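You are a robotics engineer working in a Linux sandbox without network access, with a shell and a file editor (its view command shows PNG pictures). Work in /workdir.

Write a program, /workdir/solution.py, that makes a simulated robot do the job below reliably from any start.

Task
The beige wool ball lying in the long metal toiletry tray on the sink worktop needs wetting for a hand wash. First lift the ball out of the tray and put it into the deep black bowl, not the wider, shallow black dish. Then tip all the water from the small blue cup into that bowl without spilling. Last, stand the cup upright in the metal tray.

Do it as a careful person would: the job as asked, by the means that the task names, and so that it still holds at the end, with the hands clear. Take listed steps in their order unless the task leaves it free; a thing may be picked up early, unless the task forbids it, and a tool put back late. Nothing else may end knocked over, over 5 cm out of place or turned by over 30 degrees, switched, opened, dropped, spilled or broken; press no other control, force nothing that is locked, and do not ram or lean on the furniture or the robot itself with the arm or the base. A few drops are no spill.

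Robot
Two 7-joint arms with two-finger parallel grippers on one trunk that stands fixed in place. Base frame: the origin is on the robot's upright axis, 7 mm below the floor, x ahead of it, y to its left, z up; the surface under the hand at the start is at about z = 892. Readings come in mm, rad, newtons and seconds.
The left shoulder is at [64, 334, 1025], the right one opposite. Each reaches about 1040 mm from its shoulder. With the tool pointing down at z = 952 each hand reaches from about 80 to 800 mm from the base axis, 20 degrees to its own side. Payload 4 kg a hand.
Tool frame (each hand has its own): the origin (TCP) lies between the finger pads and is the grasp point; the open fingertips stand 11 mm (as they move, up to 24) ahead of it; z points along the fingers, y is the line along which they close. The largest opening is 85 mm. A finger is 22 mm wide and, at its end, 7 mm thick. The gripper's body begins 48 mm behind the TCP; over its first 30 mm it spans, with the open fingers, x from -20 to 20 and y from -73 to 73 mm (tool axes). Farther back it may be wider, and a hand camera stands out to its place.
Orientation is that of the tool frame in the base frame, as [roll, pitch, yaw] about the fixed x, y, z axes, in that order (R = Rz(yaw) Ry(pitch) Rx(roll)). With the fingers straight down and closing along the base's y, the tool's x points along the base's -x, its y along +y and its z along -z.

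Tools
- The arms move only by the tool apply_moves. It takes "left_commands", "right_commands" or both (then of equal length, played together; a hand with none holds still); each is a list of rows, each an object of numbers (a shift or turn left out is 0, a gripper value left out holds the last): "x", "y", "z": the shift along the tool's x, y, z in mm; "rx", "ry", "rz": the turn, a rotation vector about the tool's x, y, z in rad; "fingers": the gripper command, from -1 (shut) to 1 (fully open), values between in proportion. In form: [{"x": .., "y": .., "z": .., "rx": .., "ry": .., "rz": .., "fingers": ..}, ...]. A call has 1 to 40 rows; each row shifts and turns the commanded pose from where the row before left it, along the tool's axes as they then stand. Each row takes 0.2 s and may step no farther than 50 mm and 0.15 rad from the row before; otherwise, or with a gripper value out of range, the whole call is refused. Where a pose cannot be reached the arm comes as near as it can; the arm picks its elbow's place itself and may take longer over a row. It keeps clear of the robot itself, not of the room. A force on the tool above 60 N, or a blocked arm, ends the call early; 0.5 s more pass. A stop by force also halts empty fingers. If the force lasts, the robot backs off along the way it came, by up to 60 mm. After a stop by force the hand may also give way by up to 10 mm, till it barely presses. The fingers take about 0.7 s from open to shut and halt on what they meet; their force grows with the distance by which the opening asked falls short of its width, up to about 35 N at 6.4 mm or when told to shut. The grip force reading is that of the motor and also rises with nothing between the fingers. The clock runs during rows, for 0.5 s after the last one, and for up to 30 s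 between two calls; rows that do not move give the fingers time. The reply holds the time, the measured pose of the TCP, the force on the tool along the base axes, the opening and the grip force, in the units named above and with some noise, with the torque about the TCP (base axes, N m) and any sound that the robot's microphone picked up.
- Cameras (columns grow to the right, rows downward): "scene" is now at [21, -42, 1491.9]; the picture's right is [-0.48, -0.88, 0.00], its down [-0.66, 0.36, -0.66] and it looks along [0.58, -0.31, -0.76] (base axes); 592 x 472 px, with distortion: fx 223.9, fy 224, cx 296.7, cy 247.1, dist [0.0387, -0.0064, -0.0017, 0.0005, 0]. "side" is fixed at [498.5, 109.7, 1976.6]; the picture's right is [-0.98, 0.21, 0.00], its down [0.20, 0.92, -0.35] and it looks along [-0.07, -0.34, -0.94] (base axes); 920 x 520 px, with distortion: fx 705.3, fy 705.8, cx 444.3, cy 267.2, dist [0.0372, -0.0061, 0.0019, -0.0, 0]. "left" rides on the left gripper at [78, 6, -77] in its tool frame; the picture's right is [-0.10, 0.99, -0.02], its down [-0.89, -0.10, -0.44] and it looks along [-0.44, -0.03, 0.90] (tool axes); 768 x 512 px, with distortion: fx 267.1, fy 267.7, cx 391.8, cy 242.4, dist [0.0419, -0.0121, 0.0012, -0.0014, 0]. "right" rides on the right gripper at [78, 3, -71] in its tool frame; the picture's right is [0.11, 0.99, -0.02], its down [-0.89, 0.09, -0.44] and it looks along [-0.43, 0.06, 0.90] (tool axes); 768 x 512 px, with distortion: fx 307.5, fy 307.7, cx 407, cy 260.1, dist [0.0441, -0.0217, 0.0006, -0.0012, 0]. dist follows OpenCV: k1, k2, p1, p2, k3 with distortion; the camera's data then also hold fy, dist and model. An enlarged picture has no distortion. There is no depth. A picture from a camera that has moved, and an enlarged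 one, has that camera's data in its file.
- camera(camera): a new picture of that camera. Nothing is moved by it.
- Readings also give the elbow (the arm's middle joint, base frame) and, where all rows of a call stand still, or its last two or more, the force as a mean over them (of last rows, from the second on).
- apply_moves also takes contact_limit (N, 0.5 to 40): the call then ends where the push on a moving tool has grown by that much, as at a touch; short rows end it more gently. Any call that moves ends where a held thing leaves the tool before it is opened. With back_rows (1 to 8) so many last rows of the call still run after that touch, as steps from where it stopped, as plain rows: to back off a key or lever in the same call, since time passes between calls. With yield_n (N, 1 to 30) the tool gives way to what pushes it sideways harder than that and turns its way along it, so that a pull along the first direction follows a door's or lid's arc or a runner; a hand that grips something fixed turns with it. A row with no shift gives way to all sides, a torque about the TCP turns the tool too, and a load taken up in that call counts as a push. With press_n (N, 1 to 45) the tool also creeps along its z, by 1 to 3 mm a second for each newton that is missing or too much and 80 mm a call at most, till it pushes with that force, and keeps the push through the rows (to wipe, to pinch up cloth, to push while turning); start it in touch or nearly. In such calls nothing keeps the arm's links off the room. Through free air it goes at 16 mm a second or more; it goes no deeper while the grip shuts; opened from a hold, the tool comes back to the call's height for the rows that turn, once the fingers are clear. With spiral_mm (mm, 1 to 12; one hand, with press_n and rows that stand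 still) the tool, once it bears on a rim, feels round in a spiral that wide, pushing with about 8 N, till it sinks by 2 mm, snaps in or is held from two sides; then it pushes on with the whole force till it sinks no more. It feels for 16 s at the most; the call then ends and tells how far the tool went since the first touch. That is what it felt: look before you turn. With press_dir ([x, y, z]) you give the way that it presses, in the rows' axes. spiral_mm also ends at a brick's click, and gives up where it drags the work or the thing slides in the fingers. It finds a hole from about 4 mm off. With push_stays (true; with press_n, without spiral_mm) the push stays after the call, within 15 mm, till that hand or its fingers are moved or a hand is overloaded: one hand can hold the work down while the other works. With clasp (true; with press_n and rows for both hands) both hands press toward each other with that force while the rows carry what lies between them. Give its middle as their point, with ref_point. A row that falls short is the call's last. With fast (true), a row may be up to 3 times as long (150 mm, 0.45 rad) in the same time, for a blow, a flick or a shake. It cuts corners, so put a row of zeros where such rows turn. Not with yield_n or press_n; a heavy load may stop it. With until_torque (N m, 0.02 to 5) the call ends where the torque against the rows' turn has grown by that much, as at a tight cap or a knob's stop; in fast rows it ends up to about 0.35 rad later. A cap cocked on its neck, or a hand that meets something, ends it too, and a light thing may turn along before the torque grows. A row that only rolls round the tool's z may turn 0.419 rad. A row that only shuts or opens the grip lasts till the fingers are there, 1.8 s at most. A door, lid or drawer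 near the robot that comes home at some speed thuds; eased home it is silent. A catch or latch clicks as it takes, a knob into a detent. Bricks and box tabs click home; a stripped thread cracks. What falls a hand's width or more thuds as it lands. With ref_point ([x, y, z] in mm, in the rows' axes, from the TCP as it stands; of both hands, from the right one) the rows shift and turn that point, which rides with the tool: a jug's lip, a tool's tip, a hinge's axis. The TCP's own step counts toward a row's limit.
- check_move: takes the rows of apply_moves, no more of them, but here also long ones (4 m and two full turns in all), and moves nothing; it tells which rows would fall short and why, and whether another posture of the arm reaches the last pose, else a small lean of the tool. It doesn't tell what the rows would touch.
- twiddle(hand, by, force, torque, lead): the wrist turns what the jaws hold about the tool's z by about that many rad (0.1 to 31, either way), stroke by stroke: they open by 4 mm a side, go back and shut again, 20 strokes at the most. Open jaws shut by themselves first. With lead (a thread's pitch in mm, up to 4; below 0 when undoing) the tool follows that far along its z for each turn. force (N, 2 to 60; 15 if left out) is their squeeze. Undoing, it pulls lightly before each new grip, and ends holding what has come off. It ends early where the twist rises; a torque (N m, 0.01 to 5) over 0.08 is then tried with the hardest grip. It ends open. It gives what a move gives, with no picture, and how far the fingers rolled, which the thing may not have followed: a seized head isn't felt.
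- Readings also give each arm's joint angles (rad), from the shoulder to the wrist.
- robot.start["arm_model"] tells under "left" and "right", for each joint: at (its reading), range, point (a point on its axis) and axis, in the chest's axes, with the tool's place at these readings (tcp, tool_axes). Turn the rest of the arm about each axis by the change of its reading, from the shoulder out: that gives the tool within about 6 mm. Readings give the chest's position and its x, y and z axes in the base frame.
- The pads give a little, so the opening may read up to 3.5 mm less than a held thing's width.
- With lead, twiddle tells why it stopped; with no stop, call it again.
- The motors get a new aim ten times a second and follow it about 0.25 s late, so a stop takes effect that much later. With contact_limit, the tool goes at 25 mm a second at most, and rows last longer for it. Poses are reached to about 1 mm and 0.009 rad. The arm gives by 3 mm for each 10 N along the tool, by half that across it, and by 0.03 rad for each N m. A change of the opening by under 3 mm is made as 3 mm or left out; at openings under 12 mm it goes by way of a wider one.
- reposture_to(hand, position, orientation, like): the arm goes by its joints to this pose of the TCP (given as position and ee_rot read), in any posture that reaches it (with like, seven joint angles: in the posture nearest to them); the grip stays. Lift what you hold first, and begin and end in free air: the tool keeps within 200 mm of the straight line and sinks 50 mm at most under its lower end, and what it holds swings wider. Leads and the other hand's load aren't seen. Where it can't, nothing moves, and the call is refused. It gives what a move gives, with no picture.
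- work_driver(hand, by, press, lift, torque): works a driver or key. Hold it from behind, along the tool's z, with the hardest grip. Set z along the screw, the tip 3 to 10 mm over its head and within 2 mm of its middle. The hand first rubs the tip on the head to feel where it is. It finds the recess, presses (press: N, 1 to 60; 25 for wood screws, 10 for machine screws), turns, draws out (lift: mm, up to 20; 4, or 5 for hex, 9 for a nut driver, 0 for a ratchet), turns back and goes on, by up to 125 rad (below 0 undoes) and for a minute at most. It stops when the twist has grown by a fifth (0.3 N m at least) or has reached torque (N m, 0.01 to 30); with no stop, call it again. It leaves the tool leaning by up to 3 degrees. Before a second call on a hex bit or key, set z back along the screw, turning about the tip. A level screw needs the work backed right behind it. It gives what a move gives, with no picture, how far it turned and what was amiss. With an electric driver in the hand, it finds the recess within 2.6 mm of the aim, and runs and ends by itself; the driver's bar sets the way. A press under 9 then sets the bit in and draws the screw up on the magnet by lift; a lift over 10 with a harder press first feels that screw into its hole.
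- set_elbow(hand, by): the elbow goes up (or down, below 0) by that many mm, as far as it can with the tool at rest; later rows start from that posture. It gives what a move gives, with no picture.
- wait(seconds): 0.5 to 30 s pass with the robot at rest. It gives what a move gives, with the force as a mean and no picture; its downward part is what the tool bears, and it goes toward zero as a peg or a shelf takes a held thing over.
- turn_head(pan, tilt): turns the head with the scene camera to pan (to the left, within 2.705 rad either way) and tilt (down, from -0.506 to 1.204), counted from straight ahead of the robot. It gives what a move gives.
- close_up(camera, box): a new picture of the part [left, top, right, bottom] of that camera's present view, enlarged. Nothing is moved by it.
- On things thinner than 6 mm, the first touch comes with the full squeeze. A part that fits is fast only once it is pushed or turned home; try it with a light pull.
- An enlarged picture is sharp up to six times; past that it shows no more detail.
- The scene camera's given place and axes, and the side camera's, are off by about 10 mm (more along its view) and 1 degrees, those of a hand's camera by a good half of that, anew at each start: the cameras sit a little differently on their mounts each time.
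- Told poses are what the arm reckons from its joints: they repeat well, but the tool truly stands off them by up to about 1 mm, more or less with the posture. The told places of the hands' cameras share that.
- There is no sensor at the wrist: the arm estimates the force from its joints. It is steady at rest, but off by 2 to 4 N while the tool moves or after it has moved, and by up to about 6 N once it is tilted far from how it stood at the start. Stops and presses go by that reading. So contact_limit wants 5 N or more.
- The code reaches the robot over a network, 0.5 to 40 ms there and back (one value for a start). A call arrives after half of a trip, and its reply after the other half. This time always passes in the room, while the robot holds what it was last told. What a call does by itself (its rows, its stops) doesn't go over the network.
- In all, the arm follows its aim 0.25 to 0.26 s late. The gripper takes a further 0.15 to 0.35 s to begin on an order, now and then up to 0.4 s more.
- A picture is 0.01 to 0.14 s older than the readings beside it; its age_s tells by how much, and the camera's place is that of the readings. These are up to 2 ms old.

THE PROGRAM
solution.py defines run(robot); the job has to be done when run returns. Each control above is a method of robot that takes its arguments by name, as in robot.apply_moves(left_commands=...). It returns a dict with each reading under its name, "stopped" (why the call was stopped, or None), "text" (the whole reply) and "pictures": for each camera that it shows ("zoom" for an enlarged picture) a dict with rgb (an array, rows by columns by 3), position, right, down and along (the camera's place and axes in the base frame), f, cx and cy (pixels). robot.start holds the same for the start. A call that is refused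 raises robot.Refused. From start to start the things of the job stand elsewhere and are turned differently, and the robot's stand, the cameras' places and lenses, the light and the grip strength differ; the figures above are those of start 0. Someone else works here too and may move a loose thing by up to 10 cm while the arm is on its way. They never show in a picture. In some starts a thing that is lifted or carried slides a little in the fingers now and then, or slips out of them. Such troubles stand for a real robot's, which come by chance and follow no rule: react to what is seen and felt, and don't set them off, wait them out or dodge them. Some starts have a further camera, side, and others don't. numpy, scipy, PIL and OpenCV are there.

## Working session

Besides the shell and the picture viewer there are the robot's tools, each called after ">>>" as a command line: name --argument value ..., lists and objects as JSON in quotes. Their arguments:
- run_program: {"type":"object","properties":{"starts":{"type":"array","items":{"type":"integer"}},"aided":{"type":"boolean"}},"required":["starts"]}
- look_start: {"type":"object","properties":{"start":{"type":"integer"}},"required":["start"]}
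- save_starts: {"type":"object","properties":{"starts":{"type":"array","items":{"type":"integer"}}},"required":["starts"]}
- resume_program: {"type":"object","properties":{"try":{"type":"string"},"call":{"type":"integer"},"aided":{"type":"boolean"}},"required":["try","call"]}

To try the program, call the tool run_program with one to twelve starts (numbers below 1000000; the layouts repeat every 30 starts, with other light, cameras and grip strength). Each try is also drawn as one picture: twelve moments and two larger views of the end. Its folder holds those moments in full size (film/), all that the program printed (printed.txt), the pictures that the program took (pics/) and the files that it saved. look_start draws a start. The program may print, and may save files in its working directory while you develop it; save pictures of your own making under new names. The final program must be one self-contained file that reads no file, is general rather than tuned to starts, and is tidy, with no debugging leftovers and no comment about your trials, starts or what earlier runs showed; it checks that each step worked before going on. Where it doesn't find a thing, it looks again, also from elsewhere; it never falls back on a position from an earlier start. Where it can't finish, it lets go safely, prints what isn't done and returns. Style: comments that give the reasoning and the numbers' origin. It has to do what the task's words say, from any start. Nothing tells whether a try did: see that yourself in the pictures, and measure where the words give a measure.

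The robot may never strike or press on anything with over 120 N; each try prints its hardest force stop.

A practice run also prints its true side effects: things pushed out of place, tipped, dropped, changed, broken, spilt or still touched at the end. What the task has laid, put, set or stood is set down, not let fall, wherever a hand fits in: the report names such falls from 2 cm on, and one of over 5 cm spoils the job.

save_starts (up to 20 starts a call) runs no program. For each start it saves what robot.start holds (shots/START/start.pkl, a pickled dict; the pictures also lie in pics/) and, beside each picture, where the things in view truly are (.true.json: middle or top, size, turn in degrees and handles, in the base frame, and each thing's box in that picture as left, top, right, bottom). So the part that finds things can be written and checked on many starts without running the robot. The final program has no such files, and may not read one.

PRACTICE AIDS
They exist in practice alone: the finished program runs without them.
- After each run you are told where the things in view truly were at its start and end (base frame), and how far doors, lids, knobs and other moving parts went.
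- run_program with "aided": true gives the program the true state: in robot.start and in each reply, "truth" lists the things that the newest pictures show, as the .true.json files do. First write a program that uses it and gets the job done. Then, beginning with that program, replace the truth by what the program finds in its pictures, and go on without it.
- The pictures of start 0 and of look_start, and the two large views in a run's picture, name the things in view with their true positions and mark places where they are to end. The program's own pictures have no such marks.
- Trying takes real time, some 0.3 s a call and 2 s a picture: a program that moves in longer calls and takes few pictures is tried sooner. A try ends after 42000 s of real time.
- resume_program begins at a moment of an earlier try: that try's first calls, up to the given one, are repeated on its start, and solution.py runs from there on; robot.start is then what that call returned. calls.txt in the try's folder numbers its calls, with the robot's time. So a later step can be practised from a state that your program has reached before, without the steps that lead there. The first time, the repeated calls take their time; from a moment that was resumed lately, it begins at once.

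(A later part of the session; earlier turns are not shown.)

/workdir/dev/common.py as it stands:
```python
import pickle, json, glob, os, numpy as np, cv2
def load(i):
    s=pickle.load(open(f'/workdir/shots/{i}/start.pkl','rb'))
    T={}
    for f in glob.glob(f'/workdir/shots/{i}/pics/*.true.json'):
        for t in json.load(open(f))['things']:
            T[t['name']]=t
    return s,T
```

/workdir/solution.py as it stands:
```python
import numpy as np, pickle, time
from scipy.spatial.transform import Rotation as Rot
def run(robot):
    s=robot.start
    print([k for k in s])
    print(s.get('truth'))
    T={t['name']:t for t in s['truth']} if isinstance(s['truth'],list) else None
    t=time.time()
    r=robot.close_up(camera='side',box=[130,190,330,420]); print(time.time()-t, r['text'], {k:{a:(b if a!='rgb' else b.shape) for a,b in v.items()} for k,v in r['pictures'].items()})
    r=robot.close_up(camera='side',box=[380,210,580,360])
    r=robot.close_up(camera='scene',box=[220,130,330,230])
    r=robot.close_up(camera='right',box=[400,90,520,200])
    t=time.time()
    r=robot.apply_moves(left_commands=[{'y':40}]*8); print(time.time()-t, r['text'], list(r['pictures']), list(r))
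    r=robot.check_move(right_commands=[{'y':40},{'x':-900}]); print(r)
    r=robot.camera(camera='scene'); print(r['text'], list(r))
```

```bash
cd /workdir/dev; cat > kin.py <<'E'
import numpy as np
from scipy.spatial.transform import Rotation as Rot
def unit(v):
    v=np.asarray(v,float); return v/np.linalg.norm(v,axis=-1,keepdims=True)
def turn(v): return Rot.from_rotvec(v).as_matrix()
def aim(heading,tilt):
    h,t=np.radians([heading,tilt])
    z=np.array([np.sin(t)*np.cos(h),np.sin(t)*np.sin(h),-np.cos(t)])
    x=np.array([np.cos(t)*np.cos(h),np.cos(t)*np.sin(h),np.sin(t)])
    return np.column_stack([x,np.cross(z,x),z])
class Kin:
    def __init__(s,start,hand):
        m=start['arm_model'][hand]; c=np.array(start['chest position'])
        s.at=np.array(m['at']); s.P=np.array(m['point'])+c; s.A=unit(m['axis']); s.tcp=np.array(m['tcp'])+c
        s.R=Rot.from_matrix(np.array(m['tool_axes']).T).as_matrix(); s.lo,s.hi=np.array(m['range']).T
    def fk(s,q):
        R=np.eye(3);t=np.zeros(3);P=[];A=[]
        for j in range(7):
            p=R@s.P[j]+t;P.append(p);A.append(R@s.A[j])
            R=R@turn(s.A[j]*(q[j]-s.at[j]));t=p-R@s.P[j]
        return R@s.tcp+t,R@s.R,np.array(P),np.array(A)
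    def ik(s,q,p,R,n=8,W=np.ones(7)):
        q=np.array(q,float)
        for _ in range(n):
            p0,R0,P,A=s.fk(q)
            e=np.r_[(p-p0)/300,Rot.from_matrix(R@R0.T).as_rotvec()]
            J=np.hstack([np.cross(A,p0-P)/300,A]).T*W
            dq=W*(J.T@np.linalg.solve(J@J.T+1e-4*np.eye(6),e))
            q=np.clip(q+dq*min(1,0.3/(abs(dq).max()+1e-9)),s.lo,s.hi)
        return q,np.linalg.norm(e)
E
python3 -c "
from common import *
from kin import *
np.set_printoptions(precision=2,suppress=True,linewidth=200)
s,T=load(0)
K=Kin(s,'right')
for p,h,t in [((380,-150,1230),-30,40),((300,-170,1230),-45,35),((480,-130,1200),-70,30),((520,-150,1230),0,55),((937,-70,1014),10,55),((262,-272,912),-60,55)]:
    q,e=K.ik([0.7,0.2,0,1.6,0,1.2,0],np.array(p),aim(h,t),60); print(p,q,e,K.fk(q)[2][[3,5]].round().ravel())
print('room frame')
for i in range(20):
    s,T=load(i); c=np.array(T['hair dryer cord']['corners']); sc=T['silver tray']['size'][1]/279
    d=c[0]-c[2]; a=np.arctan2(d[1],d[0])+np.radians(14.3); R=turn([0,0,-a]); z=T['silver tray']['foot_top_z'][0]
    o=np.r_[c[2,:2],z]
    print(i,round(sc,3),round((z-7)/sc),round(np.degrees(a),1),*[(R@(np.array(T[n]['centre'])-o)/sc).round()[:2] for n in ('wool dryer ball','silver tray','black bowl','detergent cup')],round((T['silver tray']['yaw']-np.degrees(a))%360-180,1))
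"
cat kin.py > ../solution.py; cat >> ../solution.py <<'E'
import pickle
np.set_printoptions(precision=3,suppress=True,linewidth=200)
def run(robot):
    S={'r':robot.start}; log=[]
    def pose(h): return np.array(S['r'][h+'_position']),Rot.from_euler('xyz',S['r'][h+'_ee_rot']).as_matrix()
    K={h:Kin(robot.start,h) for h in ('left','right')}
    def move(h,p,R=None,step=30,ang=0.1,fingers=None):
        p0,R0=pose(h); p=np.array(p,float); R=R0 if R is None else R
        w=Rot.from_matrix(R0.T@R).as_rotvec()
        n=int(max(np.linalg.norm(p-p0)/step,np.linalg.norm(w)/ang))+1
        rows=[];q=q0=S['r'][h+'_joint angles']
        for k in range(n):
            d=(R0@turn(w*k/n)).T@(p-p0)/n
            rows.append(dict(zip(('x','y','z','rx','ry','rz'),map(float,np.r_[d,w/n]))))
            if fingers is not None: rows[-1]['fingers']=fingers
            q,e=K[h].ik(q,p0+(p-p0)*(k+1)/n,R0@turn(w*(k+1)/n),3)
        t=S['r']['time']
        S['r']=r=robot.apply_moves(**{h+'_commands':rows})
        p1,R1=pose(h)
        print(h,n,'dt',round(r['time']-t,1),r['stopped'],'err',p1-p,Rot.from_matrix(R.T@R1).as_rotvec(),r[h+'_contact_force'],r[h+'_width'],r[h+'_finger_force'],'\n  pred',q,'\n  real',np.array(r[h+'_joint angles']))
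        log.append((h,q0,p0,R0,p1,R1,n,r[h+'_joint angles']))
    def rep(h,p,R,seed):
        q,e=K[h].ik(seed,np.array(p),R,60);t=S['r']['time']
        S['r']=r=robot.reposture_to(hand=h,position=list(p),orientation=Rot.from_matrix(R).as_euler('xyz').tolist(),like=q.tolist())
        print('rep',round(r['time']-t,1),q,np.array(r[h+'_joint angles']),pose(h)[0]-p,r['stopped'])
    pics=[]
    def pic(c='right'):
        r=robot.camera(camera=c); pics.append((c,r['pictures'][c],pose('right'),r.get('truth')))
    rep('left',(330,480,1250),aim(20,30),[-0.3,0,0,1.5,0,1.2,0])
    p,R=pose('right'); move('right',(p[0]*0.5+190,-130,1230))
    rep('right',(380,-130,1230),aim(-30,40),[0.7,0.2,0,1.6,0,1.2,0]);pic();pic('scene')
    move('right',(300,-150,1230),aim(-45,35));pic()
    move('right',(460,-130,1200),aim(-70,30));pic()
    move('right',(500,-130,1230),aim(0,55));pic()
    move('right',(520,50,1150),aim(40,30));pic()
    move('right',(520,50,1150),aim(40,30),fingers=0.55);pic()
    move('right',(520,50,1150),aim(40,30),fingers=-1);pic()
    move('right',(520,50,1150),aim(40,30),fingers=1)
    T={t['name']:t for t in robot.start['truth']}
    b=np.array(T['wool dryer ball']['centre']);R=aim(0,55)
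    move('right',b-R[:,2]*100+[0,0,90],R);pic();pic('side')
    move('right',b-R[:,2]*70+[0,0,20],R);pic()
    move('right',b-R[:,2]*150+[0,0,90],R)
    b=np.array(T['detergent cup']['centre']);R=aim(-50,55)
    move('right',b-R[:,2]*40+[0,0,150],R);pic()
    move('right',b-R[:,2]*40+[0,0,50],R);pic();pic('side');pic('scene')
    pickle.dump((log,pics),open('log.pkl','wb'))
E
```

```text
(380, -150, 1230) [ 0.94  0.01 -0.14  1.49  0.7   1.65 -1.55] 8.580033855267588e-16 [  66. -331. 1446.  208.  -51. 1467.]
(300, -170, 1230) [ 0.97 -0.   -0.21  1.45  0.59  1.9  -1.83] 2.123368454457835e-15 [  63. -336. 1446.  175.  -44. 1484.]
(480, -130, 1200) [ 0.9   0.49  0.32  0.86  0.38  1.93 -1.72] 8.055983433321809e-16 [ 189. -176. 1395.  427.   15. 1468.]
(520, -150, 1230) [ 0.61 -0.09 -0.09  1.77  0.81  0.81 -1.08] 1.5975643268854455e-15 [  32. -356. 1444.  267. -150. 1408.]
(937, -70, 1014) [ 0.42  1.01  0.27  0.77 -0.12  0.43 -0.13] 2.628317897444094e-15 [ 388. -191. 1249.  687. -114. 1191.]
(262, -272, 912) [ 1.2   0.52 -0.14  2.36  0.72  1.2  -2.99] 1.1059457699707474e-15 [ 140. -140. 1392.  135.  -52. 1090.]
room frame
0 1.0 885 -2.8 [592. 142.] [591.  52.] [208. 104.] [56. 64.] 0.8
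1 0.993 870 -3.4 [593. 141.] [589.  50.] [230. -27.] [ 66. 154.] 1.4
2 1.068 884 0.4 [580. 124.] [590.  52.] [289.  84.] [124. 170.] 0.6
3 1.065 885 4.9 [596. 122.] [592.  51.] [241. -65.] [270. 126.] 0.1
4 0.989 887 -3.3 [583. 122.] [591.  54.] [257.  99.] [ 98. 162.] 0.3
5 1.014 883 -0.3 [579. 127.] [590.  52.] [288.  84.] [125. 107.] 0.3
6 1.09 887 5.8 [588. 135.] [588.  47.] [234. -72.] [ 89. 116.] 3.2
7 0.975 874 5.2 [589. 143.] [595.  48.] [290.  85.] [73. 98.] 0.8
8 1.09 887 6.3 [579. 118.] [592.  47.] [289.  85.] [ 93. 119.] 0.7
9 1.122 878 -6.9 [580. 123.] [591.  52.] [289.  84.] [124. 131.] -0.1
10 0.957 884 -3.8 [585. 116.] [589.  46.] [229.  -2.] [50. 64.] 1.8
11 0.986 885 -4.4 [584. 123.] [590.  51.] [289.  83.] [ 48. 170.] 0.4
12 1.075 872 0.5 [586. 142.] [595.  52.] [224. -51.] [ 66. 140.] 0.5
13 1.004 877 4.3 [578. 131.] [593.  59.] [250.  64.] [64. 52.] 0.7
14 1.0 872 2.0 [579. 131.] [591.  52.] [289.  85.] [ 77. 164.] -0.0
15 0.975 873 -2.9 [573. 131.] [590.  52.] [215.   5.] [135. 173.] 0.9
16 1.09 876 -4.3 [590. 146.] [589.  54.] [218. 105.] [ 51. 100.] 1.3
17 1.014 872 -4.2 [580. 127.] [582.  46.] [288.  84.] [102.  74.] 5.2
18 1.115 875 -1.7 [590. 141.] [592.  51.] [224. -20.] [123. 171.] 0.7
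19 0.975 881 2.3 [577. 149.] [593.  56.] [248.  75.] [79. 49.] 1.7
```

>>> run_program --starts '[1,6]' --aided true

```text
start 1: the program ran to its end; ended at 40 s after 30 calls; force stops 0; side effects: none; picture: runs/003_start1/film.png
truly, at the start (base frame, mm): wool dryer ball middle [813.0, -235.0, 907.0], turned 124.0 degrees; black bowl middle [443.0, -380.0, 912.0], turned -114.0 degrees; detergent cup middle [291.0, -191.0, 886.0], turned -20.0 degrees; silver tray middle [804.0, -325.0, 879.0], turned 178.0 degrees; hair dryer cord middle [338.0, -379.0, 895.0]; hair dryer stand middle [660.0, -394.0, 1144.0], turned 177.0 degrees; hair dryer middle [672.0, -385.0, 1435.0], turned 159.0 degrees; faucet spout middle [797.0, 109.0, 969.0], turned to 0.0 degrees (shut -40.0, open 40.0); washing machine power button middle [599.0, -732.0, 1009.0], slid to -0.0 (shut 0.0, open 4.0)
truly, at the end (base frame, mm): wool dryer ball middle [813.0, -235.0, 907.0], turned 124.0 degrees; black bowl middle [443.0, -380.0, 912.0], turned -114.0 degrees; detergent cup middle [291.0, -191.0, 886.0], turned -20.0 degrees; silver tray middle [804.0, -325.0, 879.0], turned 178.0 degrees; hair dryer cord middle [338.0, -379.0, 895.0]; hair drawer middle [435.0, -319.0, 745.0], slid to 0.0 (shut 0.0, open 357.0)
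truly, parts that move: faucet spout turns from -40 (shut) to 40 (open) degrees: 0 at the start, 0 to 0 on the way, 0 at the end; washing machine power button slides from 0 (shut) to 4 (open) mm: -0 at the start, -0 to -0 on the way, -0 at the end; cold tap turns from 0 (shut) to 120 (open) degrees: 0 at the start, 0 to 0 on the way, 0 at the end; hot tap turns from 0 (shut) to 120 (open) degrees: 0 at the start, 0 to 0 on the way, 0 at the end; hair drawer slides from 0 (shut) to 357 (open) mm: 0 at the start, 0 to 0 on the way, 0 at the end
[-0.8  0.2  0.1] [0.004 0.002 0.003] [1.7, 1.2, -0.7] 85.1 0.3 
  pred [ 0.945  0.043 -0.279  1.407  0.598  1.919 -1.866] 
  real [ 0.942  0.042 -0.284  1.41   0.599  1.918 -1.873]
right 6 dt 1.8 None err [ 0.6 -0.2 -0.7] [-0.013  0.001  0.001] [-0.8, -0.1, -1.0] 85.1 0.0 
  pred [ 0.734  0.45  -0.091  0.916  0.55   1.975 -1.872] 
  real [ 0.784  0.457  0.012  0.906  0.508  1.972 -1.841]
right 13 dt 3.1 None err [-0.5  0.8  0.2] [ 0.006  0.009 -0.003] [-0.9, 2.5, -0.8] 85.1 0.1 
  pred [ 0.752 -0.091 -0.056  1.776  0.859  0.892 -1.174] 
  real [ 0.754 -0.096 -0.056  1.789  0.871  0.88  -1.183]
right 9 dt 2.4 None err [ 0.5 -1.1 -0.1] [ 0.004 -0.007  0.003] [-0.3, 0.6, 0.1] 85.1 0.1 
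  pred [ 0.653  0.31  -0.046  1.285  0.014  1.023  0.001] 
  real [ 0.625  0.314 -0.084  1.276  0.026  1.035 -0.01 ]
right 1 dt 1.3 None err [-0.1  0.4  0.2] [-0.002  0.003  0.   ] [-1.2, 0.6, -0.3] 66.4 0.0 
  pred [ 0.628  0.311 -0.083  1.284  0.031  1.023 -0.011] 
  real [ 0.63   0.309 -0.082  1.288  0.035  1.018 -0.016]
right 1 dt 1.5 None err [-0.2  0.4  0.3] [-0.002  0.003  0.   ] [-1.2, 0.6, -0.4] 0.0 27.4 
  pred [ 0.628  0.311 -0.083  1.284  0.031  1.023 -0.011] 
  real [ 0.63   0.309 -0.082  1.288  0.035  1.018 -0.016]
right 1 dt 1.3 None err [-0.5  0.2 -0.6] [0.    0.    0.003] [0.4, 1.0, 0.1] 85.1 0.0 
  pred [ 0.628  0.311 -0.083  1.284  0.031  1.023 -0.011] 
  real [ 0.628  0.311 -0.084  1.286  0.033  1.023 -0.016]
right 13 dt 3.1 None err [0.615 0.8   0.442] [ 0.003 -0.004 -0.008] [-2.0, -0.7, 0.8] 85.1 0.0 
  pred [ 0.529  0.429  0.432  1.771  0.204  0.03  -0.422] 
  real [ 0.517  0.428  0.415  1.765  0.199  0.038 -0.405]
right 4 dt 1.4 None err [ 0.141 -0.8   -0.05 ] [-0.003 -0.002  0.003] [-0.8, -0.6, 0.5] 85.1 0.1 
  pred [ 0.498  0.619  0.432  1.799  0.161 -0.181 -0.439] 
  real [ 0.497  0.62   0.431  1.798  0.15  -0.178 -0.431]
right 5 dt 1.6 None err [-0.627 -0.1   -1.136] [-0.     0.     0.004] [-0.4, 0.1, -0.8] 85.1 0.1 
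  pred [ 0.68   0.316  0.567  1.851  0.175  0.076 -0.39 ] 
  real [ 0.686  0.318  0.574  1.855  0.161  0.07  -0.38 ]
right 15 dt 5.6 None err [ 0.462 -0.9   -0.243] [0.007 0.003 0.004] [0.1, 0.2, -0.9] 85.1 0.1 
  pred [ 2.358  1.081  1.912  1.988 -0.095  1.265 -1.243] 
  real [ 1.752  0.276  0.387  1.979  0.62   1.581 -2.435]
right 4 dt 1.4 None err [-0.138 -0.9   -1.443] [-0.004  0.004  0.001] [0.0, 1.5, -1.3] 85.1 0.0 
  pred [ 1.715  0.482  0.373  2.106  0.584  1.289 -2.575] 
  real [ 1.707  0.487  0.361  2.108  0.585  1.29  -2.583]

start 6: the program ran to its end; ended at 43 s after 30 calls; force stops 0; side effects: none; picture: runs/003_start6/film.png
truly, at the start (base frame, mm): wool dryer ball middle [937.0, -70.0, 1014.0], turned 0.0 degrees; black bowl middle [575.0, -333.0, 1019.0], turned 15.0 degrees; detergent cup middle [398.0, -146.0, 990.0], turned -118.0 degrees; silver tray middle [946.0, -166.0, 984.0], turned -171.0 degrees; hair dryer cord middle [452.0, -302.0, 1000.0]; hair drawer middle [546.0, -220.0, 836.0], slid to 0.0 (shut 0.0, open 393.0); hair dryer stand middle [804.0, -262.0, 1274.0], turned -174.0 degrees
truly, at the end (base frame, mm): wool dryer ball middle [937.0, -70.0, 1014.0], turned 0.0 degrees; black bowl middle [575.0, -333.0, 1019.0], turned 15.0 degrees; detergent cup middle [398.0, -146.0, 990.0], turned -118.0 degrees; silver tray middle [946.0, -166.0, 984.0], turned -171.0 degrees; hair dryer cord middle [452.0, -302.0, 1000.0]; hair drawer middle [546.0, -220.0, 836.0], slid to 0.0 (shut 0.0, open 393.0)
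truly, parts that move: hair drawer slides from 0 (shut) to 393 (open) mm: 0 at the start, 0 to 0 on the way, 0 at the end; faucet spout turns from -40 (shut) to 40 (open) degrees: 0 at the start, 0 to 0 on the way, 0 at the end; cold tap turns from 0 (shut) to 120 (open) degrees: 0 at the start, 0 to 0 on the way, 0 at the end
e err [ 0.2 -0.5  0.1] [ 0.004  0.007 -0.004] [-0.9, -0.8, 0.3] 85.3 0.2 
  pred [ 0.937  0.043 -0.288  1.407  0.598  1.919 -1.867] 
  real [ 0.934  0.042 -0.297  1.412  0.606  1.916 -1.868]
right 6 dt 1.8 None err [ 1.  -0.1 -0.2] [-0.003 -0.004  0.002] [-0.5, -2.2, 2.0] 85.3 0.1 
  pred [ 0.728  0.451 -0.102  0.917  0.554  1.976 -1.876] 
  real [ 0.784  0.45   0.014  0.915  0.504  1.962 -1.841]
right 13 dt 3.2 None err [-1.   0.9  0. ] [-0.001  0.002 -0.001] [0.9, 2.1, -1.1] 85.3 0.0 
  pred [ 0.756 -0.091 -0.053  1.777  0.86   0.892 -1.175] 
  real [ 0.757 -0.091 -0.058  1.778  0.866  0.895 -1.182]
right 9 dt 2.4 None err [-0.1  0.3  0.5] [ 0.     0.003 -0.003] [0.9, 1.1, 0.4] 85.3 0.1 
  pred [ 0.649  0.31  -0.052  1.286  0.016  1.022 -0.001] 
  real [ 0.628  0.309 -0.082  1.288  0.03   1.018 -0.009]
right 1 dt 1.3 None err [-0.4 -0.7  0.3] [ 0.002  0.003 -0.003] [0.8, 1.6, 1.0] 66.3 0.0 
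  pred [ 0.629  0.311 -0.082  1.285  0.03   1.023 -0.011] 
  real [ 0.627  0.305 -0.082  1.293  0.03   1.016 -0.007]
right 1 dt 1.4 None err [ 0.4  0.1 -0.5] [ 0.    -0.006  0.006] [1.2, 1.6, 0.0] 0.0 19.3 
  pred [ 0.629  0.311 -0.081  1.285  0.03   1.023 -0.011] 
  real [ 0.63   0.316 -0.08   1.279  0.03   1.03  -0.017]
right 1 dt 1.3 None err [0.2 0.3 0.2] [-0.004 -0.002 -0.003] [0.6, 0.6, -0.6] 85.3 0.0 
  pred [ 0.629  0.311 -0.082  1.285  0.03   1.023 -0.011] 
  real [ 0.632  0.312 -0.082  1.281  0.035  1.026 -0.012]
right 12 dt 3.1 None err [ 0.015  0.2   -1.558] [ 0.003 -0.004 -0.001] [-0.5, 1.4, -0.6] 85.3 0.0 
  pred [ 0.565  0.752  0.317  0.813  0.211  0.715 -0.528] 
  real [ 0.56   0.752  0.309  0.813  0.213  0.714 -0.525]
right 3 dt 1.4 None err [-0.359  0.9   -0.45 ] [0.004 0.005 0.001] [1.3, 2.0, -0.3] 85.3 0.0 
  pred [ 0.565  0.847  0.344  0.914  0.227  0.528 -0.598] 
  real [ 0.567  0.845  0.347  0.923  0.227  0.515 -0.6  ]
right 5 dt 1.7 None err [0.173 0.    1.664] [-0.001  0.002  0.003] [-0.2, 0.1, -1.1] 84.8 0.1 
  pred [ 0.63   0.641  0.345  0.932  0.244  0.718 -0.556] 
  real [ 0.632  0.642  0.347  0.927  0.243  0.723 -0.559]
right 15 dt 3.7 None err [0.362 0.7   1.757] [-0.001  0.    -0.   ] [0.1, -1.8, 2.1] 85.3 0.0 
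  pred [ 1.819  0.388  0.893  1.555  0.627  1.599 -1.866] 
  real [ 1.833  0.396  0.92   1.546  0.616  1.597 -1.85 ]
right 4 dt 1.4 None err [-0.538 -0.5   -1.343] [-0.009  0.003  0.   ] [0.3, -0.9, 1.6] 84.8 0.0 
  pred [ 1.801  0.51   0.882  1.756  0.551  1.355 -2.014] 
  real [ 1.805  0.522  0.892  1.754  0.541  1.354 -2.007]
```

```bash
cd /workdir/dev; head -7 ../runs/003_start6/printed.txt;  head -5 ../runs/003_start1/printed.txt; cat > mont.py <<'E'
import sys,cv2,glob,numpy as np,os
def mont(ims,cols=3,w=600,out='/workdir/dev/z.png',names=None):
    h=int(w*2/3);o=[]
    for k,im in enumerate(ims):
        f=min(w/im.shape[1],h/im.shape[0]);r=cv2.resize(im,None,fx=f,fy=f,interpolation=cv2.INTER_AREA if f<1 else cv2.INTER_CUBIC)[:h,:w]
        if r.ndim==2: r=np.dstack([r]*3)
        c=np.zeros((h,w,3),np.uint8);c[:r.shape[0],:r.shape[1]]=r
        if names: cv2.putText(c,str(names[k]),(5,18),0,0.55,(0,255,255),1)
        o.append(c)
    while len(o)%cols:o.append(np.zeros_like(o[0]))
    cv2.imwrite(out,np.vstack([np.hstack(o[k:k+cols]) for k in range(0,len(o),cols)]))
if __name__=='__main__':
    fs=sys.argv[3:]
    mont([cv2.imread(f) for f in fs],int(sys.argv[1]),int(sys.argv[2]),names=[f.split('/')[-3][4:]+' '+os.path.basename(f)[:-4] for f in fs])
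E
python3 mont.py 4 480 $(ls ../runs/003_start1/pics/*.png | grep -v 000_)
```

```text
rep 8.8 [-0.391 -0.352  0.139  1.604 -0.045  1.371  0.182] [-0.379 -0.353  0.148  1.602 -0.045  1.375  0.178] [-0.3 -0.2  0.3] None
right 8 dt 2.1 None err [-0.45 -8.8  -5.4 ] [ 0.002 -0.005 -0.   ] [-0.3, 0.0, 0.0] 85.3 0.0 
  pred [-1.821 -0.534 -1.418  1.034 -0.624  2.042 -3.054] 
  real [-1.792 -0.51  -1.436  1.077 -0.578  2.054 -3.063]
rep 7.7 [ 0.985  0.052 -0.132  1.448  0.707  1.67  -1.579] [ 0.874  0.058 -0.25   1.442  0.71   1.679 -1.587] [-0.5 -0.1 -0.4] None
right 3 dt 1.4 None err [ 0.2 -0.5  0.1] [ 0.004  0.007 -0.004] [-0.9, -0.8, 0.3] 85.3 0.2 
  pred [ 0.937  0.043 -0.288  1.407  0.598  1.919 -1.867] 
rep 7.4 [-0.391 -0.352  0.139  1.603 -0.045  1.372  0.182] [-0.375 -0.349  0.15   1.599 -0.04   1.377  0.182] [-0.1  0.6  0.3] None
right 10 dt 1.5 None err [  -8.2 -221.9  -22.2] [0. 0. 0.] [0.4, -0.8, -0.3] 85.1 0.1 
  pred [ 0.639  0.158  0.104  1.093 -0.017  1.891 -3.054] 
  real [ 0.094 -0.014  0.168  1.353  0.003  1.801 -3.067]
rep 5.0 [ 0.986  0.052 -0.132  1.448  0.707  1.67  -1.578] [ 0.883  0.054 -0.241  1.447  0.714  1.672 -1.583] [ 0.2 -0.1  0.1] None
```

View /workdir/dev/z.png

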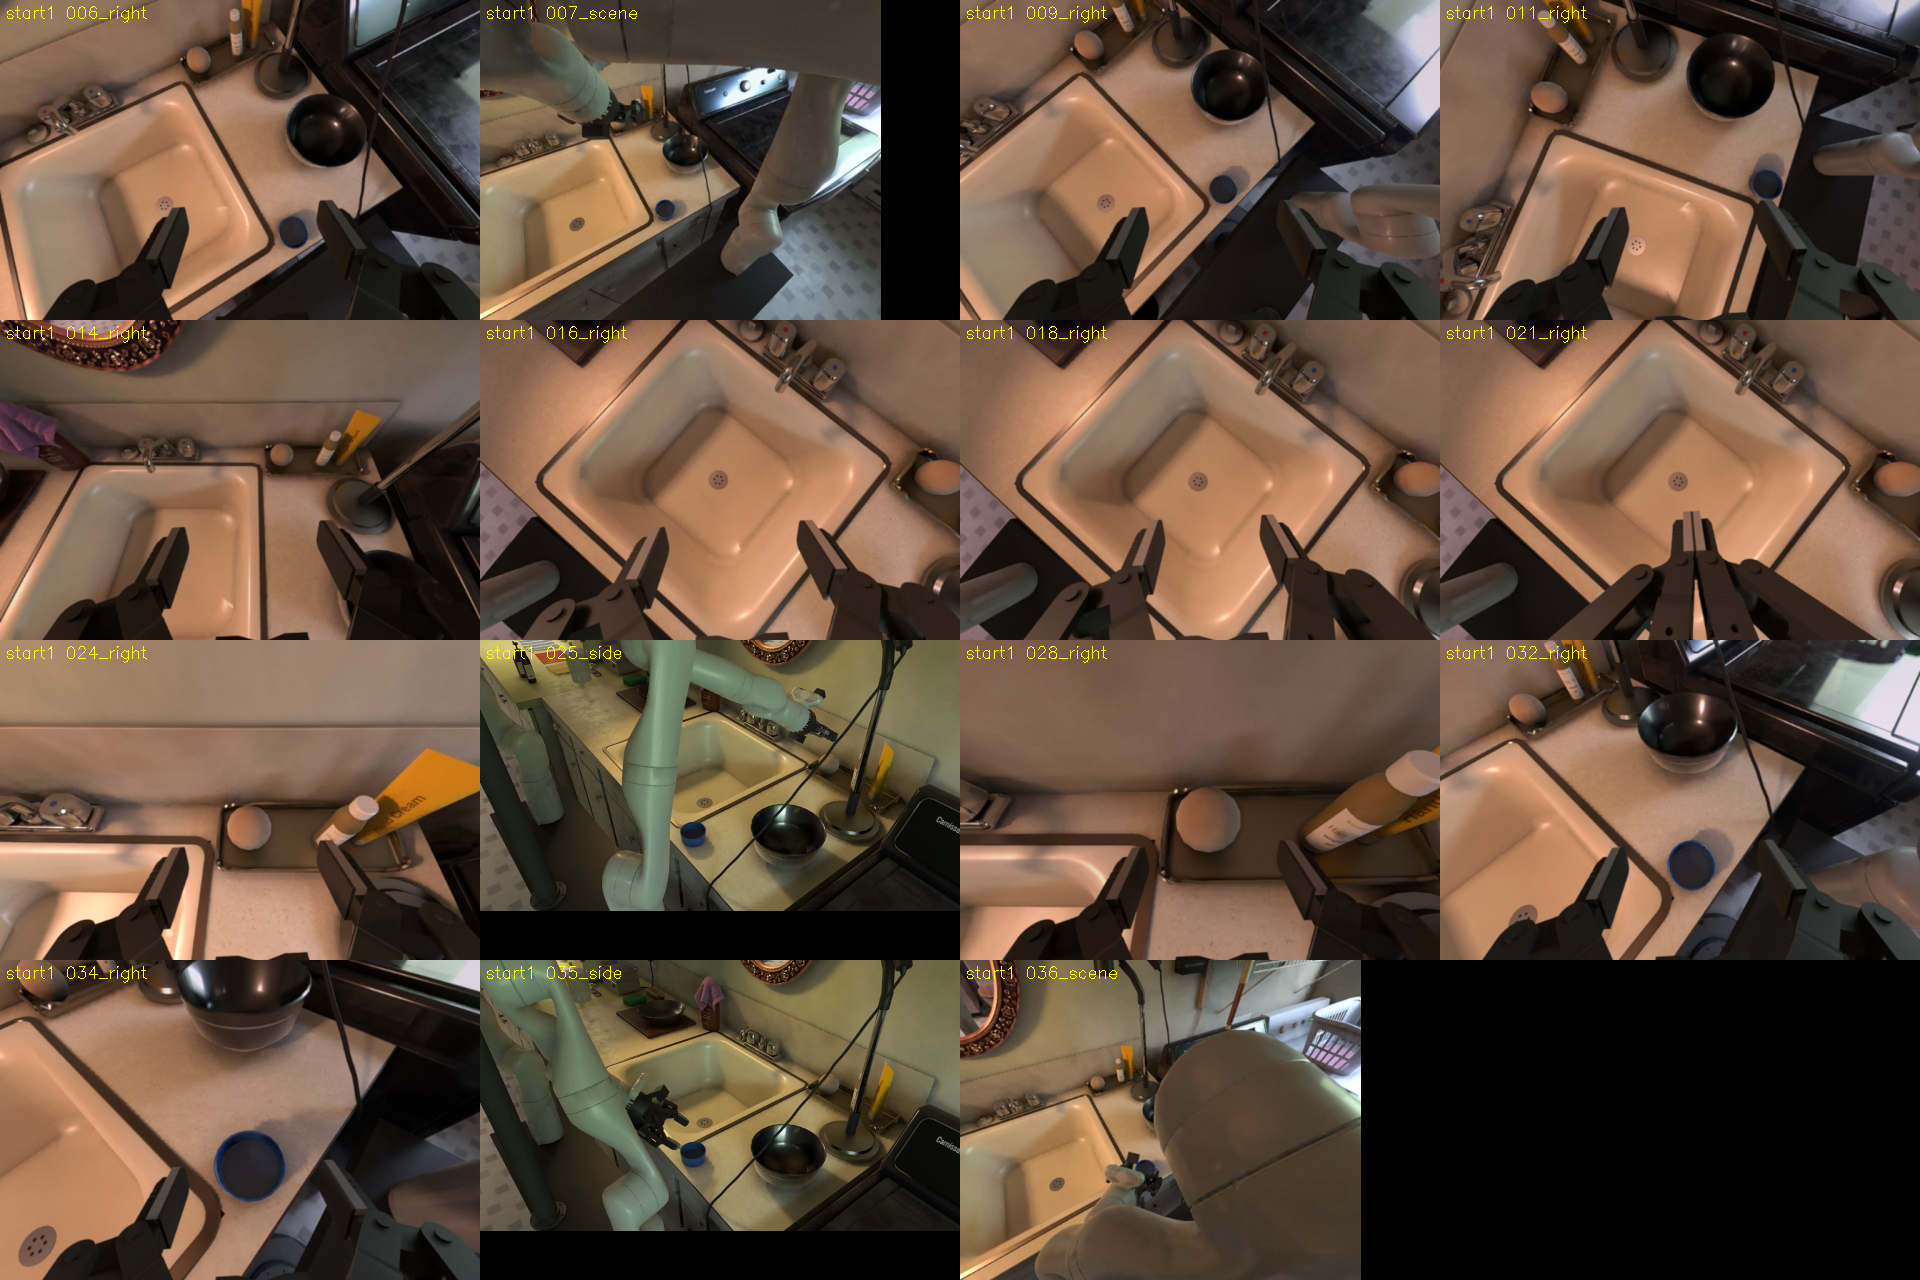

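```bash
cd /workdir/dev; python3 -c "
from common import *
for i,(u,v) in ((2,(540,312)),(3,(413,466-362)),(16,(510,880-724)),(18,(1808-1280,968-724))):
    s,T=load(i);c=s['pictures']['side'];k=920/640
    d=c['along']+c['right']*(u*k-c['cx'])/c['f']+c['down']*(v*k-c['cy'])/c['f']
    print(c['position']+d*(745-c['position'][2])/d[2])
"
mkdir -p src; cat > src/a_motion.py <<'E'
import itertools
from collections import namedtuple

import cv2
import numpy as np
from scipy.ndimage import map_coordinates, maximum_filter
from scipy.optimize import least_squares
from scipy.spatial.transform import Rotation

UP = np.array([0.0, 0.0, 1.0])
OPEN = 85.0  # the largest opening of the fingers

Pose = namedtuple("Pose", "p R")  # place of the TCP; the tool's axes as columns


class Trouble(Exception):
    """A step did not work; the message says what was seen or felt."""


# ---------------------------------------------------------------- geometry

def norm(v):
    return np.linalg.norm(v, axis=-1)


def unit(v):
    v = np.asarray(v, float)
    return v / np.maximum(norm(v), 1e-9)[..., None]


def turn(rotation_vector):
    return Rotation.from_rotvec(rotation_vector).as_matrix()


def turn_of(matrix):
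    return Rotation.from_matrix(matrix).as_rotvec()


def level(heading):
    """The level unit vector so many degrees to the left of straight ahead."""
    return np.array([np.cos(np.radians(heading)), np.sin(np.radians(heading)), 0.0])


def heading_of(v):
    return np.degrees(np.arctan2(v[1], v[0]))


def at_height(p, z):
    return np.array([p[0], p[1], z])


def aim(heading, tilt):
    """Tool axes with the fingers swung from straight down by `tilt` degrees toward `heading`.

    They close along a level line, and the hand's camera is on the upper side.
    """
    s, c = np.sin(np.radians(tilt)), np.cos(np.radians(tilt))
    x, z = c * level(heading) + s * UP, s * level(heading) - c * UP
    return np.column_stack([x, np.cross(z, x), z])


def shifted(pose, back=0.0, up=0.0):
    """The pose drawn back along its fingers and raised."""
    return Pose(pose.p - back * pose.R[:, 2] + up * UP, pose.R)


def between(a, b, share):
    return Pose(a.p + share * (b.p - a.p), a.R @ turn(share * turn_of(a.R.T @ b.R)))


def span(a, b):
    """The size of a move in mm; a turn counts with a row's limits, 50 mm to 0.15 rad."""
    return max(norm(b.p - a.p), norm(turn_of(a.R.T @ b.R)) * 50 / 0.15)


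def off_segment(points, a, b):
    """Distance of points from the straight piece between a and b."""
    a, way = np.asarray(a, float), np.subtract(b, a)
    share = np.clip((points - a) @ way / (way @ way), 0, 1)
    return norm(points - a - share[..., None] * way)


# ---------------------------------------------------------------- the arm

# The open hand as spheres (x, y, z, radius) in the tool frame. Pads, knuckles and links follow
# the gripper's data; the wrist's and the cameras' housings are taken generously.
HAND = np.array(
    [(x, side * y, z, r) for side in (-1, 1) for x, y, z, r in (
        (0, 46, 5, 11), (0, 46, -15, 11), (0, 59, -38, 14), (0, 61, -62, 12), (0, 59, -85, 12),
        (0, 32, -60, 20), (55, 25, -160, 28))]
    + [(0, 0, z, 43) for z in range(-100, -320, -40)] + [(84, 0, -86, 28)], float)


class Arm:
    """One arm: its kinematics, a chooser of safe paths, and checked moves."""

    def __init__(self, robot, hand):
        self.robot, self.hand, self.reply = robot, hand, robot.start
        model = robot.start["arm_model"][hand]
        chest, axes = np.array(robot.start["chest position"]), np.array(robot.start["chest axes"])
        self.q0 = np.array(model["at"])
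        self.low, self.high = np.array(model["range"]).T
        self.points = chest + np.array(model["point"]) @ axes
        self.axes = unit(np.array(model["axis"]) @ axes)
        self.tool = Pose(chest + np.array(model["tcp"]) @ axes,
                         (np.array(model["tool_axes"]) @ axes).T)

    def reading(self, name):
        return np.array(self.reply[f"{self.hand}_{name}"], float)

    @property
    def pose(self):
        return Pose(self.reading("position"),
                    Rotation.from_euler("xyz", self.reading("ee_rot")).as_matrix())

    @property
    def width(self):
        return float(self.reading("width"))

    def forward(self, q):
        """Tool poses, joint places and joint axes for rows of joint angles."""
        R, shift = np.tile(np.eye(3), (len(q), 1, 1)), np.zeros((len(q), 3))
        places, axes = [], []
        for point, axis, angle in zip(self.points, self.axes, (q - self.q0).T):
            places.append(R @ point + shift)
            axes.append(R @ axis)
            R = R @ turn(angle[:, None] * axis)
            shift = places[-1] - R @ point
        tool = Pose(R @ self.tool.p + shift, R @ self.tool.R)
        return tool, np.stack(places, 1), np.stack(axes, 1)

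    def inverse(self, q, goal, rounds):
        """Joint angles for the goal with the least change from q, which is how the arm moves."""
        lever = 300.0  # mm from wrist to TCP: makes shifts and turns comparable
        for _ in range(rounds):
            tool, places, axes = self.forward(q)
            miss = np.hstack([(goal.p - tool.p) / lever, turn_of(goal.R @ tool.R.swapaxes(1, 2))])
            J = np.concatenate([np.cross(axes, tool.p[:, None] - places) / lever, axes], 2)
            step = J @ np.linalg.solve(J.swapaxes(1, 2) @ J + 1e-4 * np.eye(6), miss[..., None])
            step = step[..., 0] / np.maximum(1, np.abs(step).max(1) / 0.3)
            q = np.clip(q + step, self.low, self.high)
        return q

    def rate(self, paths, obstacles):
        """Cost of each path (equally many poses, from where the hand is); inf if it won't do.

        The arm is led along them in thought. Nearness to an obstacle or to a joint's end costs,
        and so does travel of the joints, which shoots up where the wrist is nearly straight.
        An obstacle is a pair: its distance from given points, and the room wanted round it.
        """
        q = np.tile(self.reading("joint angles"), (len(paths), 1))
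        paths = [[self.pose] + list(path) for path in paths]
        room = np.full((len(obstacles), len(q)), np.inf)
        play, miss, travel = np.full(len(q), np.inf), np.zeros(len(q)), np.zeros(len(q))
        along = np.linspace(0, 1, 7)[:, None]
        radii = np.r_[HAND[:, 3], [50] * 2 * len(along)]  # the links are under 100 mm thick
        for k in range(1, len(paths[0])):
            a, b = (Pose(*map(np.array, zip(*(path[i] for path in paths)))) for i in (k - 1, k))
            swing = turn_of(a.R.swapaxes(1, 2) @ b.R)
            steps = int(max(span(path[k - 1], path[k]) for path in paths) / 25) + 1
            for share in np.arange(1, steps + 1) / steps:
                goal = Pose(a.p + share * (b.p - a.p), a.R @ turn(share * swing))
                before, q = q, self.inverse(q, goal, 2)
                tool, places, _ = self.forward(q)
                spheres = np.hstack(
                    [tool.p[:, None] + HAND[:, :3] @ tool.R.swapaxes(1, 2)]
                    + [places[:, [j]] * (1 - along) + places[:, [j + 2]] * along for j in (1, 3)])
                for i, (distance, _) in enumerate(obstacles):
                    room[i] = np.minimum(room[i], (distance(spheres) - radii).min(1))
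                play = np.minimum(play, np.minimum(q - self.low, self.high - q).min(1))
                miss = np.maximum(miss, norm(tool.p - goal.p))
                travel += norm(q - before)
        wanted = np.array([[wanted] for _, wanted in obstacles])
        cost = (10 * (np.maximum(0, 1 - room / wanted) ** 2).sum(0)
                + 4 * np.maximum(0, 1 - play / 0.3) ** 2 + 0.2 * travel)
        self.debug = room, play, miss, travel  #DEV
        return np.where((miss < 3) & (room.min(0) > 0), cost, np.inf)

    def choose(self, options, obstacles, purpose):
        """The best path of options (extra cost, path)."""
        extra, paths = zip(*options)
        cost = self.rate(paths, obstacles) + extra
        if not np.isfinite(cost.min()):
            raise Trouble(f"there is no clear way to {purpose}")
        i = int(np.argmin(cost)); z = paths[i][-1].R[:, 2]  #DEV
        print(f"  plan {purpose}: #{i} of {np.isfinite(cost).sum()}/{len(cost)} cost {cost[i]:.1f} head {heading_of(z):.0f} tilt {np.degrees(np.arccos(-z[2])):.0f} room", self.debug[0][:, i].round(), "play %.2f miss %.1f travel %.1f" % tuple(d[i] for d in self.debug[1:]))  #DEV
        return paths[int(np.argmin(cost))]

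    def rows(self, rows, **options):
        self.reply = self.robot.apply_moves(**{f"{self.hand}_commands": rows}, **options)
        return self.reply["stopped"]

    def follow(self, path, pace=40.0, touch=None):
        """Moves through the poses at up to `pace` mm a row, easing in and out.

        With `touch` (N) the move may end at a contact, and tells whether it did.
        """
        path = [self.pose] + list(path)
        marks = np.cumsum([0] + [span(a, b) + 1e-6 for a, b in zip(path, path[1:])])
        # The speed grows over the first three rows and fades over the last three.
        count = int(marks[-1] / pace) + 4
        speeds = np.minimum(np.minimum(np.arange(count), np.arange(count)[::-1]) + 0.5, 3)
        stations = np.interp(np.cumsum(speeds) / speeds.sum() * marks[-1], marks, range(len(path)))
        rows, last = [], path[0]
        for station in stations:
            k = min(int(station), len(path) - 2)
            pose = between(path[k], path[k + 1], station - k)
            step = np.r_[last.R.T @ (pose.p - last.p), turn_of(last.R.T @ pose.R)]
            rows.append(dict(zip(("x", "y", "z", "rx", "ry", "rz"), step.tolist())))
            last = pose
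        for first in range(0, len(rows), 40):
            stopped = self.rows(rows[first:first + 40], **({"contact_limit": touch} if touch else {}))
            if stopped and touch:
                return True
            if stopped:
                raise Trouble(f"a move was stopped: {stopped}")
        if span(self.pose, path[-1]) > 15:
            raise Trouble("the arm fell short of its aim")
        return False

    def fingers(self, opening):
        """Drives the fingers to an opening in mm; the still row lets them settle."""
        command = float(np.clip(2 * opening / OPEN - 1, -1, 1))
        self.rows([{"fingers": command}] * 2)

    def reposture(self, pose):
        """Goes to the pose by the joints, into the posture with the elbow up and the wrist bent down."""
        swing = np.radians(heading_of(pose.p - 300 * pose.R[:, 2] - self.points[1]))
        seed = np.array([[swing * np.sign(self.axes[0, 2]), 0.3, 0, 1.5, 0, 1.2, 0]])
        self.reply = self.robot.reposture_to(
            hand=self.hand, position=pose.p.tolist(),
            orientation=Rotation.from_matrix(pose.R).as_euler("xyz").tolist(),
            like=self.inverse(seed, pose, 40)[0].tolist())
        if self.reply["stopped"]:
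            raise Trouble(f"a move was stopped: {self.reply['stopped']}")

E
cat > src/aided1.py <<'E'
import pickle
np.set_printoptions(precision=2,suppress=True,linewidth=200)
PROFILE=np.array([(0,0.07),(0.5,0.07),(0.72,0.2),(0.89,0.5),(1,0.92)])
def run(robot):
    pics=[]
    try: job(robot,pics)
    finally: pickle.dump(pics,open('pics.pkl','wb'))
def job(robot,pics):
    arm,left=Arm(robot,'right'),Arm(robot,'left')
    T={t['name']:t for t in robot.start['truth']}
    for c in ('right','scene','left'): pics.append(('start_'+c,robot.start['pictures'][c],dict(T),tuple(arm.pose),arm.width))
    def look(tag,c='right'):
        r=robot.camera(camera=c)
        for t in r['truth']:
            if t['name'] in T and norm(np.subtract(t['centre'],T[t['name']]['centre']))>3: print('   moved',t['name'],T[t['name']]['centre'],t['centre'],t.get('tilt'),'rel',(arm.pose.R.T@(t['centre']-arm.pose.p)).round(1))
            T[t['name']]=t
        pics.append((tag,r['pictures'][c],dict(T),tuple(arm.pose),arm.width))
        print(tag,arm.reply['time'],'w',arm.width,arm.reading('finger_force'),'F',arm.reading('contact_force'),'q',arm.reading('joint angles'))
    C=lambda n:np.array(T[n]['centre'])
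    BALL,BOWL,CUP,TRAY='wool dryer ball','black bowl','detergent cup','silver tray'
    def roll(a,by=0.9): return a.pose.R@turn([0,0,-by*np.sign(a.reading('joint angles')[6])*np.sign(a.axes[6]@a.tool.R[:,2])])
    left.follow([Pose(np.array([330.,400,1220]),roll(left,1.2))])
    arm.follow([Pose(np.array([380.,-130,1200]),roll(arm,0.5))])
    arm.reposture(Pose(np.array([330.,-140,1230]),aim(-30,38)));look('s1')
    arm.follow([Pose(np.array([420.,-120,1190]),aim(-65,33))]);look('s2')
    arm.follow([Pose(np.array([520.,-130,1200]),aim(15,48))]);look('s3')
    top=T[BOWL]['foot_top_z'][0]
    def obstacles():
        b=C(BOWL);r=np.mean(T[BOWL]['size'][:2])/2
        def bowl(p):
            f=np.stack([norm(p[...,:2]-b[:2]),p[...,2]-top],-1)
            return np.min([off_segment(f,u*r,v*r) for u,v in zip(PROFILE,PROFILE[1:])],0)
        c=np.array(T['hair dryer cord']['corners'])
        bot=C(TRAY)+level(T[TRAY]['yaw']+90)*30
        return [(bowl,15),(lambda p:off_segment(p,c[0],c[2])-4,60),(lambda p:off_segment(p,(-60,0,700),(-60,0,1450))-40,60),(lambda p:norm(p-(0,-20,1500))-70,40),(lambda p:off_segment(p,bot,bot+140*UP)-19,25)]
    def hub(p,h): return Pose(np.array([p[0]-250,p[1],top+170]),aim(h,30))
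    b=C(BALL);home=b.copy();rb=T[BALL]['size'][0]/2
    def ball_opts(b,first):
        for h,t in itertools.product(range(-40,21,10),range(30,66,5)):
            g=Pose(b+2*UP,aim(h,t))
            yield ((t-40)/30)**2,[shifted(g,70,70),shifted(g,50,15),g]
    path=arm.choose(ball_opts(b,True),obstacles(),'ball')
    arm.follow(path[:1]);look('ball1')
    arm.follow(path[1:2]);look('ball2')
    if norm(C(BALL)-b)>4:
        b=C(BALL);path=arm.choose(ball_opts(b,True),obstacles(),'ball');arm.follow(path[:2]);look('ball2')
    g=path[-1]
    print('touch',arm.follow([g],10,touch=10))
    arm.fingers(2*rb-8);look('ball_grip')
    arm.follow([shifted(g,0,30),shifted(g,70,70)],25);look('ball_lift')
    def drop_opts():
        for h,t in itertools.product(range(-90,31,15),range(10,41,10)):
            d=Pose(at_height(C(BOWL),top+7+rb+3),aim(h,t))
            over=shifted(d,60,60)
            yield 0,[Pose(np.array([over.p[0]+60,arm.pose.p[1],over.p[2]+15]),aim(h/2,30)),over,shifted(d,40,15),d]
    path=arm.choose(drop_opts(),obstacles(),'bowl')
    arm.follow(path[:1]);look('ball_via');
    arm.follow(path[1:2]);look('ball_over')
    if norm(C(BOWL)[:2]-path[-1].p[:2])>4:
        path=arm.choose(drop_opts(),obstacles(),'bowl');arm.follow(path[1:2]);look('ball_over')
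    arm.follow(path[2:3],20)
    print('touch',arm.follow(path[3:],10,touch=7),arm.pose.p-path[3].p)
    arm.fingers(arm.width+14)
    arm.follow([path[2],path[1]],20);look('ball_done');arm.fingers(OPEN)
    c=C(CUP);hc=T[CUP]['size'][2];rc=np.mean(T[CUP]['size'][:2])/2;TILT=55
    def cup_opts(c):
        for h in range(-110,31,10):
            g=Pose(at_height(c,top+24)-4*level(h),aim(h,TILT))
            yield 0,[shifted(g,40,110),shifted(g,25,30),g]
    path=arm.choose(cup_opts(c),obstacles(),'cup')
    arm.follow(path[:1]);look('cup1')
    arm.follow(path[1:2]);look('cup2')
    if norm(C(CUP)-c)>2:
        c=C(CUP);path=arm.choose(cup_opts(c),obstacles(),'cup');arm.follow(path[:2]);look('cup2')
    g=path[-1]
    print('touch',arm.follow([g],10,touch=10))
    arm.fingers(2*rc-7);look('cup_grip')
    arm.follow([shifted(g,0,30)],10);look('cup_lift')
    rim=g.R.T@(at_height(c,top+hc)-g.p);rim[1]=0;axis=g.R.T@UP
    brim=T[BOWL]['foot_top_z'][1]
    def pour_opts():
        for h,phi in itertools.product(range(-90,31,15),(-50,-40,40,50)):
            R0=aim(h,TILT);d=level(h+phi);lip=rim+rc*R0.T@d;path=[]
            for a in range(0,116,5):
                R=turn(np.cross(UP,d)*np.radians(a))@R0
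                R=turn(UP*np.radians(h-heading_of(R[:,2])))@R
                low=min((((HAND[:,:3]-lip)@R[2])-HAND[:,3]).min(),-hc*axis@R[2],0)
                path.append(Pose(at_height(C(BOWL),brim+15-low)-R@lip,R))
            yield 0,[Pose(at_height(arm.pose.p,path[0].p[2]+5),arm.pose.R)]+path
    path=arm.choose(pour_opts(),obstacles(),'pour');b=C(BOWL)
    arm.follow(path[:1],15);look('cup_high')
    arm.follow(path[1:2],15);look('cup_over')
    if norm(C(BOWL)-b)>4:
        path=arm.choose(pour_opts(),obstacles(),'pour');arm.follow(path[:2],15);look('cup_over')
    arm.follow(path[2:9],12);look('pour1');look('side','side')
    arm.follow(path[9:],18);arm.rows([{}]*5);look('pour2');look('side','side')
    arm.follow(path[-2:0:-1],40);look('poured')
    def tray_opts():
        spot=at_height(C(TRAY)+level(T[TRAY]['yaw']-90)*T[TRAY]['size'][1]*0.25,top+3.5+hc)
        for h in range(-40,21,5):
            R=aim(h,TILT);d=Pose(spot-R@rim,R)
            yield 0,[Pose(np.array([arm.pose.p[0]+60,spot[1],arm.pose.p[2]+20]),aim(h,40)),shifted(d,80,70),shifted(d,0,35),d]
    path=arm.choose(tray_opts(),obstacles(),'tray')
    arm.follow(path[:2]);look('tray1')
    arm.follow(path[2:3],25);look('tray2')
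    print('touch',arm.follow([shifted(path[3],0,-4)],4,touch=6),arm.pose.p-path[3].p,arm.reply['stopped']);look('tray3')
    arm.fingers(OPEN)
    arm.follow([shifted(path[3],25,30),path[1]],20);look('end')
E
cat src/a_motion.py src/aided1.py > ../solution.py
```

```text
[-45.67780181  11.18810495 745.        ]
[-32.61902915 -11.25322006 745.        ]
[-54.96983665 -18.42404341 745.        ]
[-71.42569739  -1.33308074 745.        ]
```

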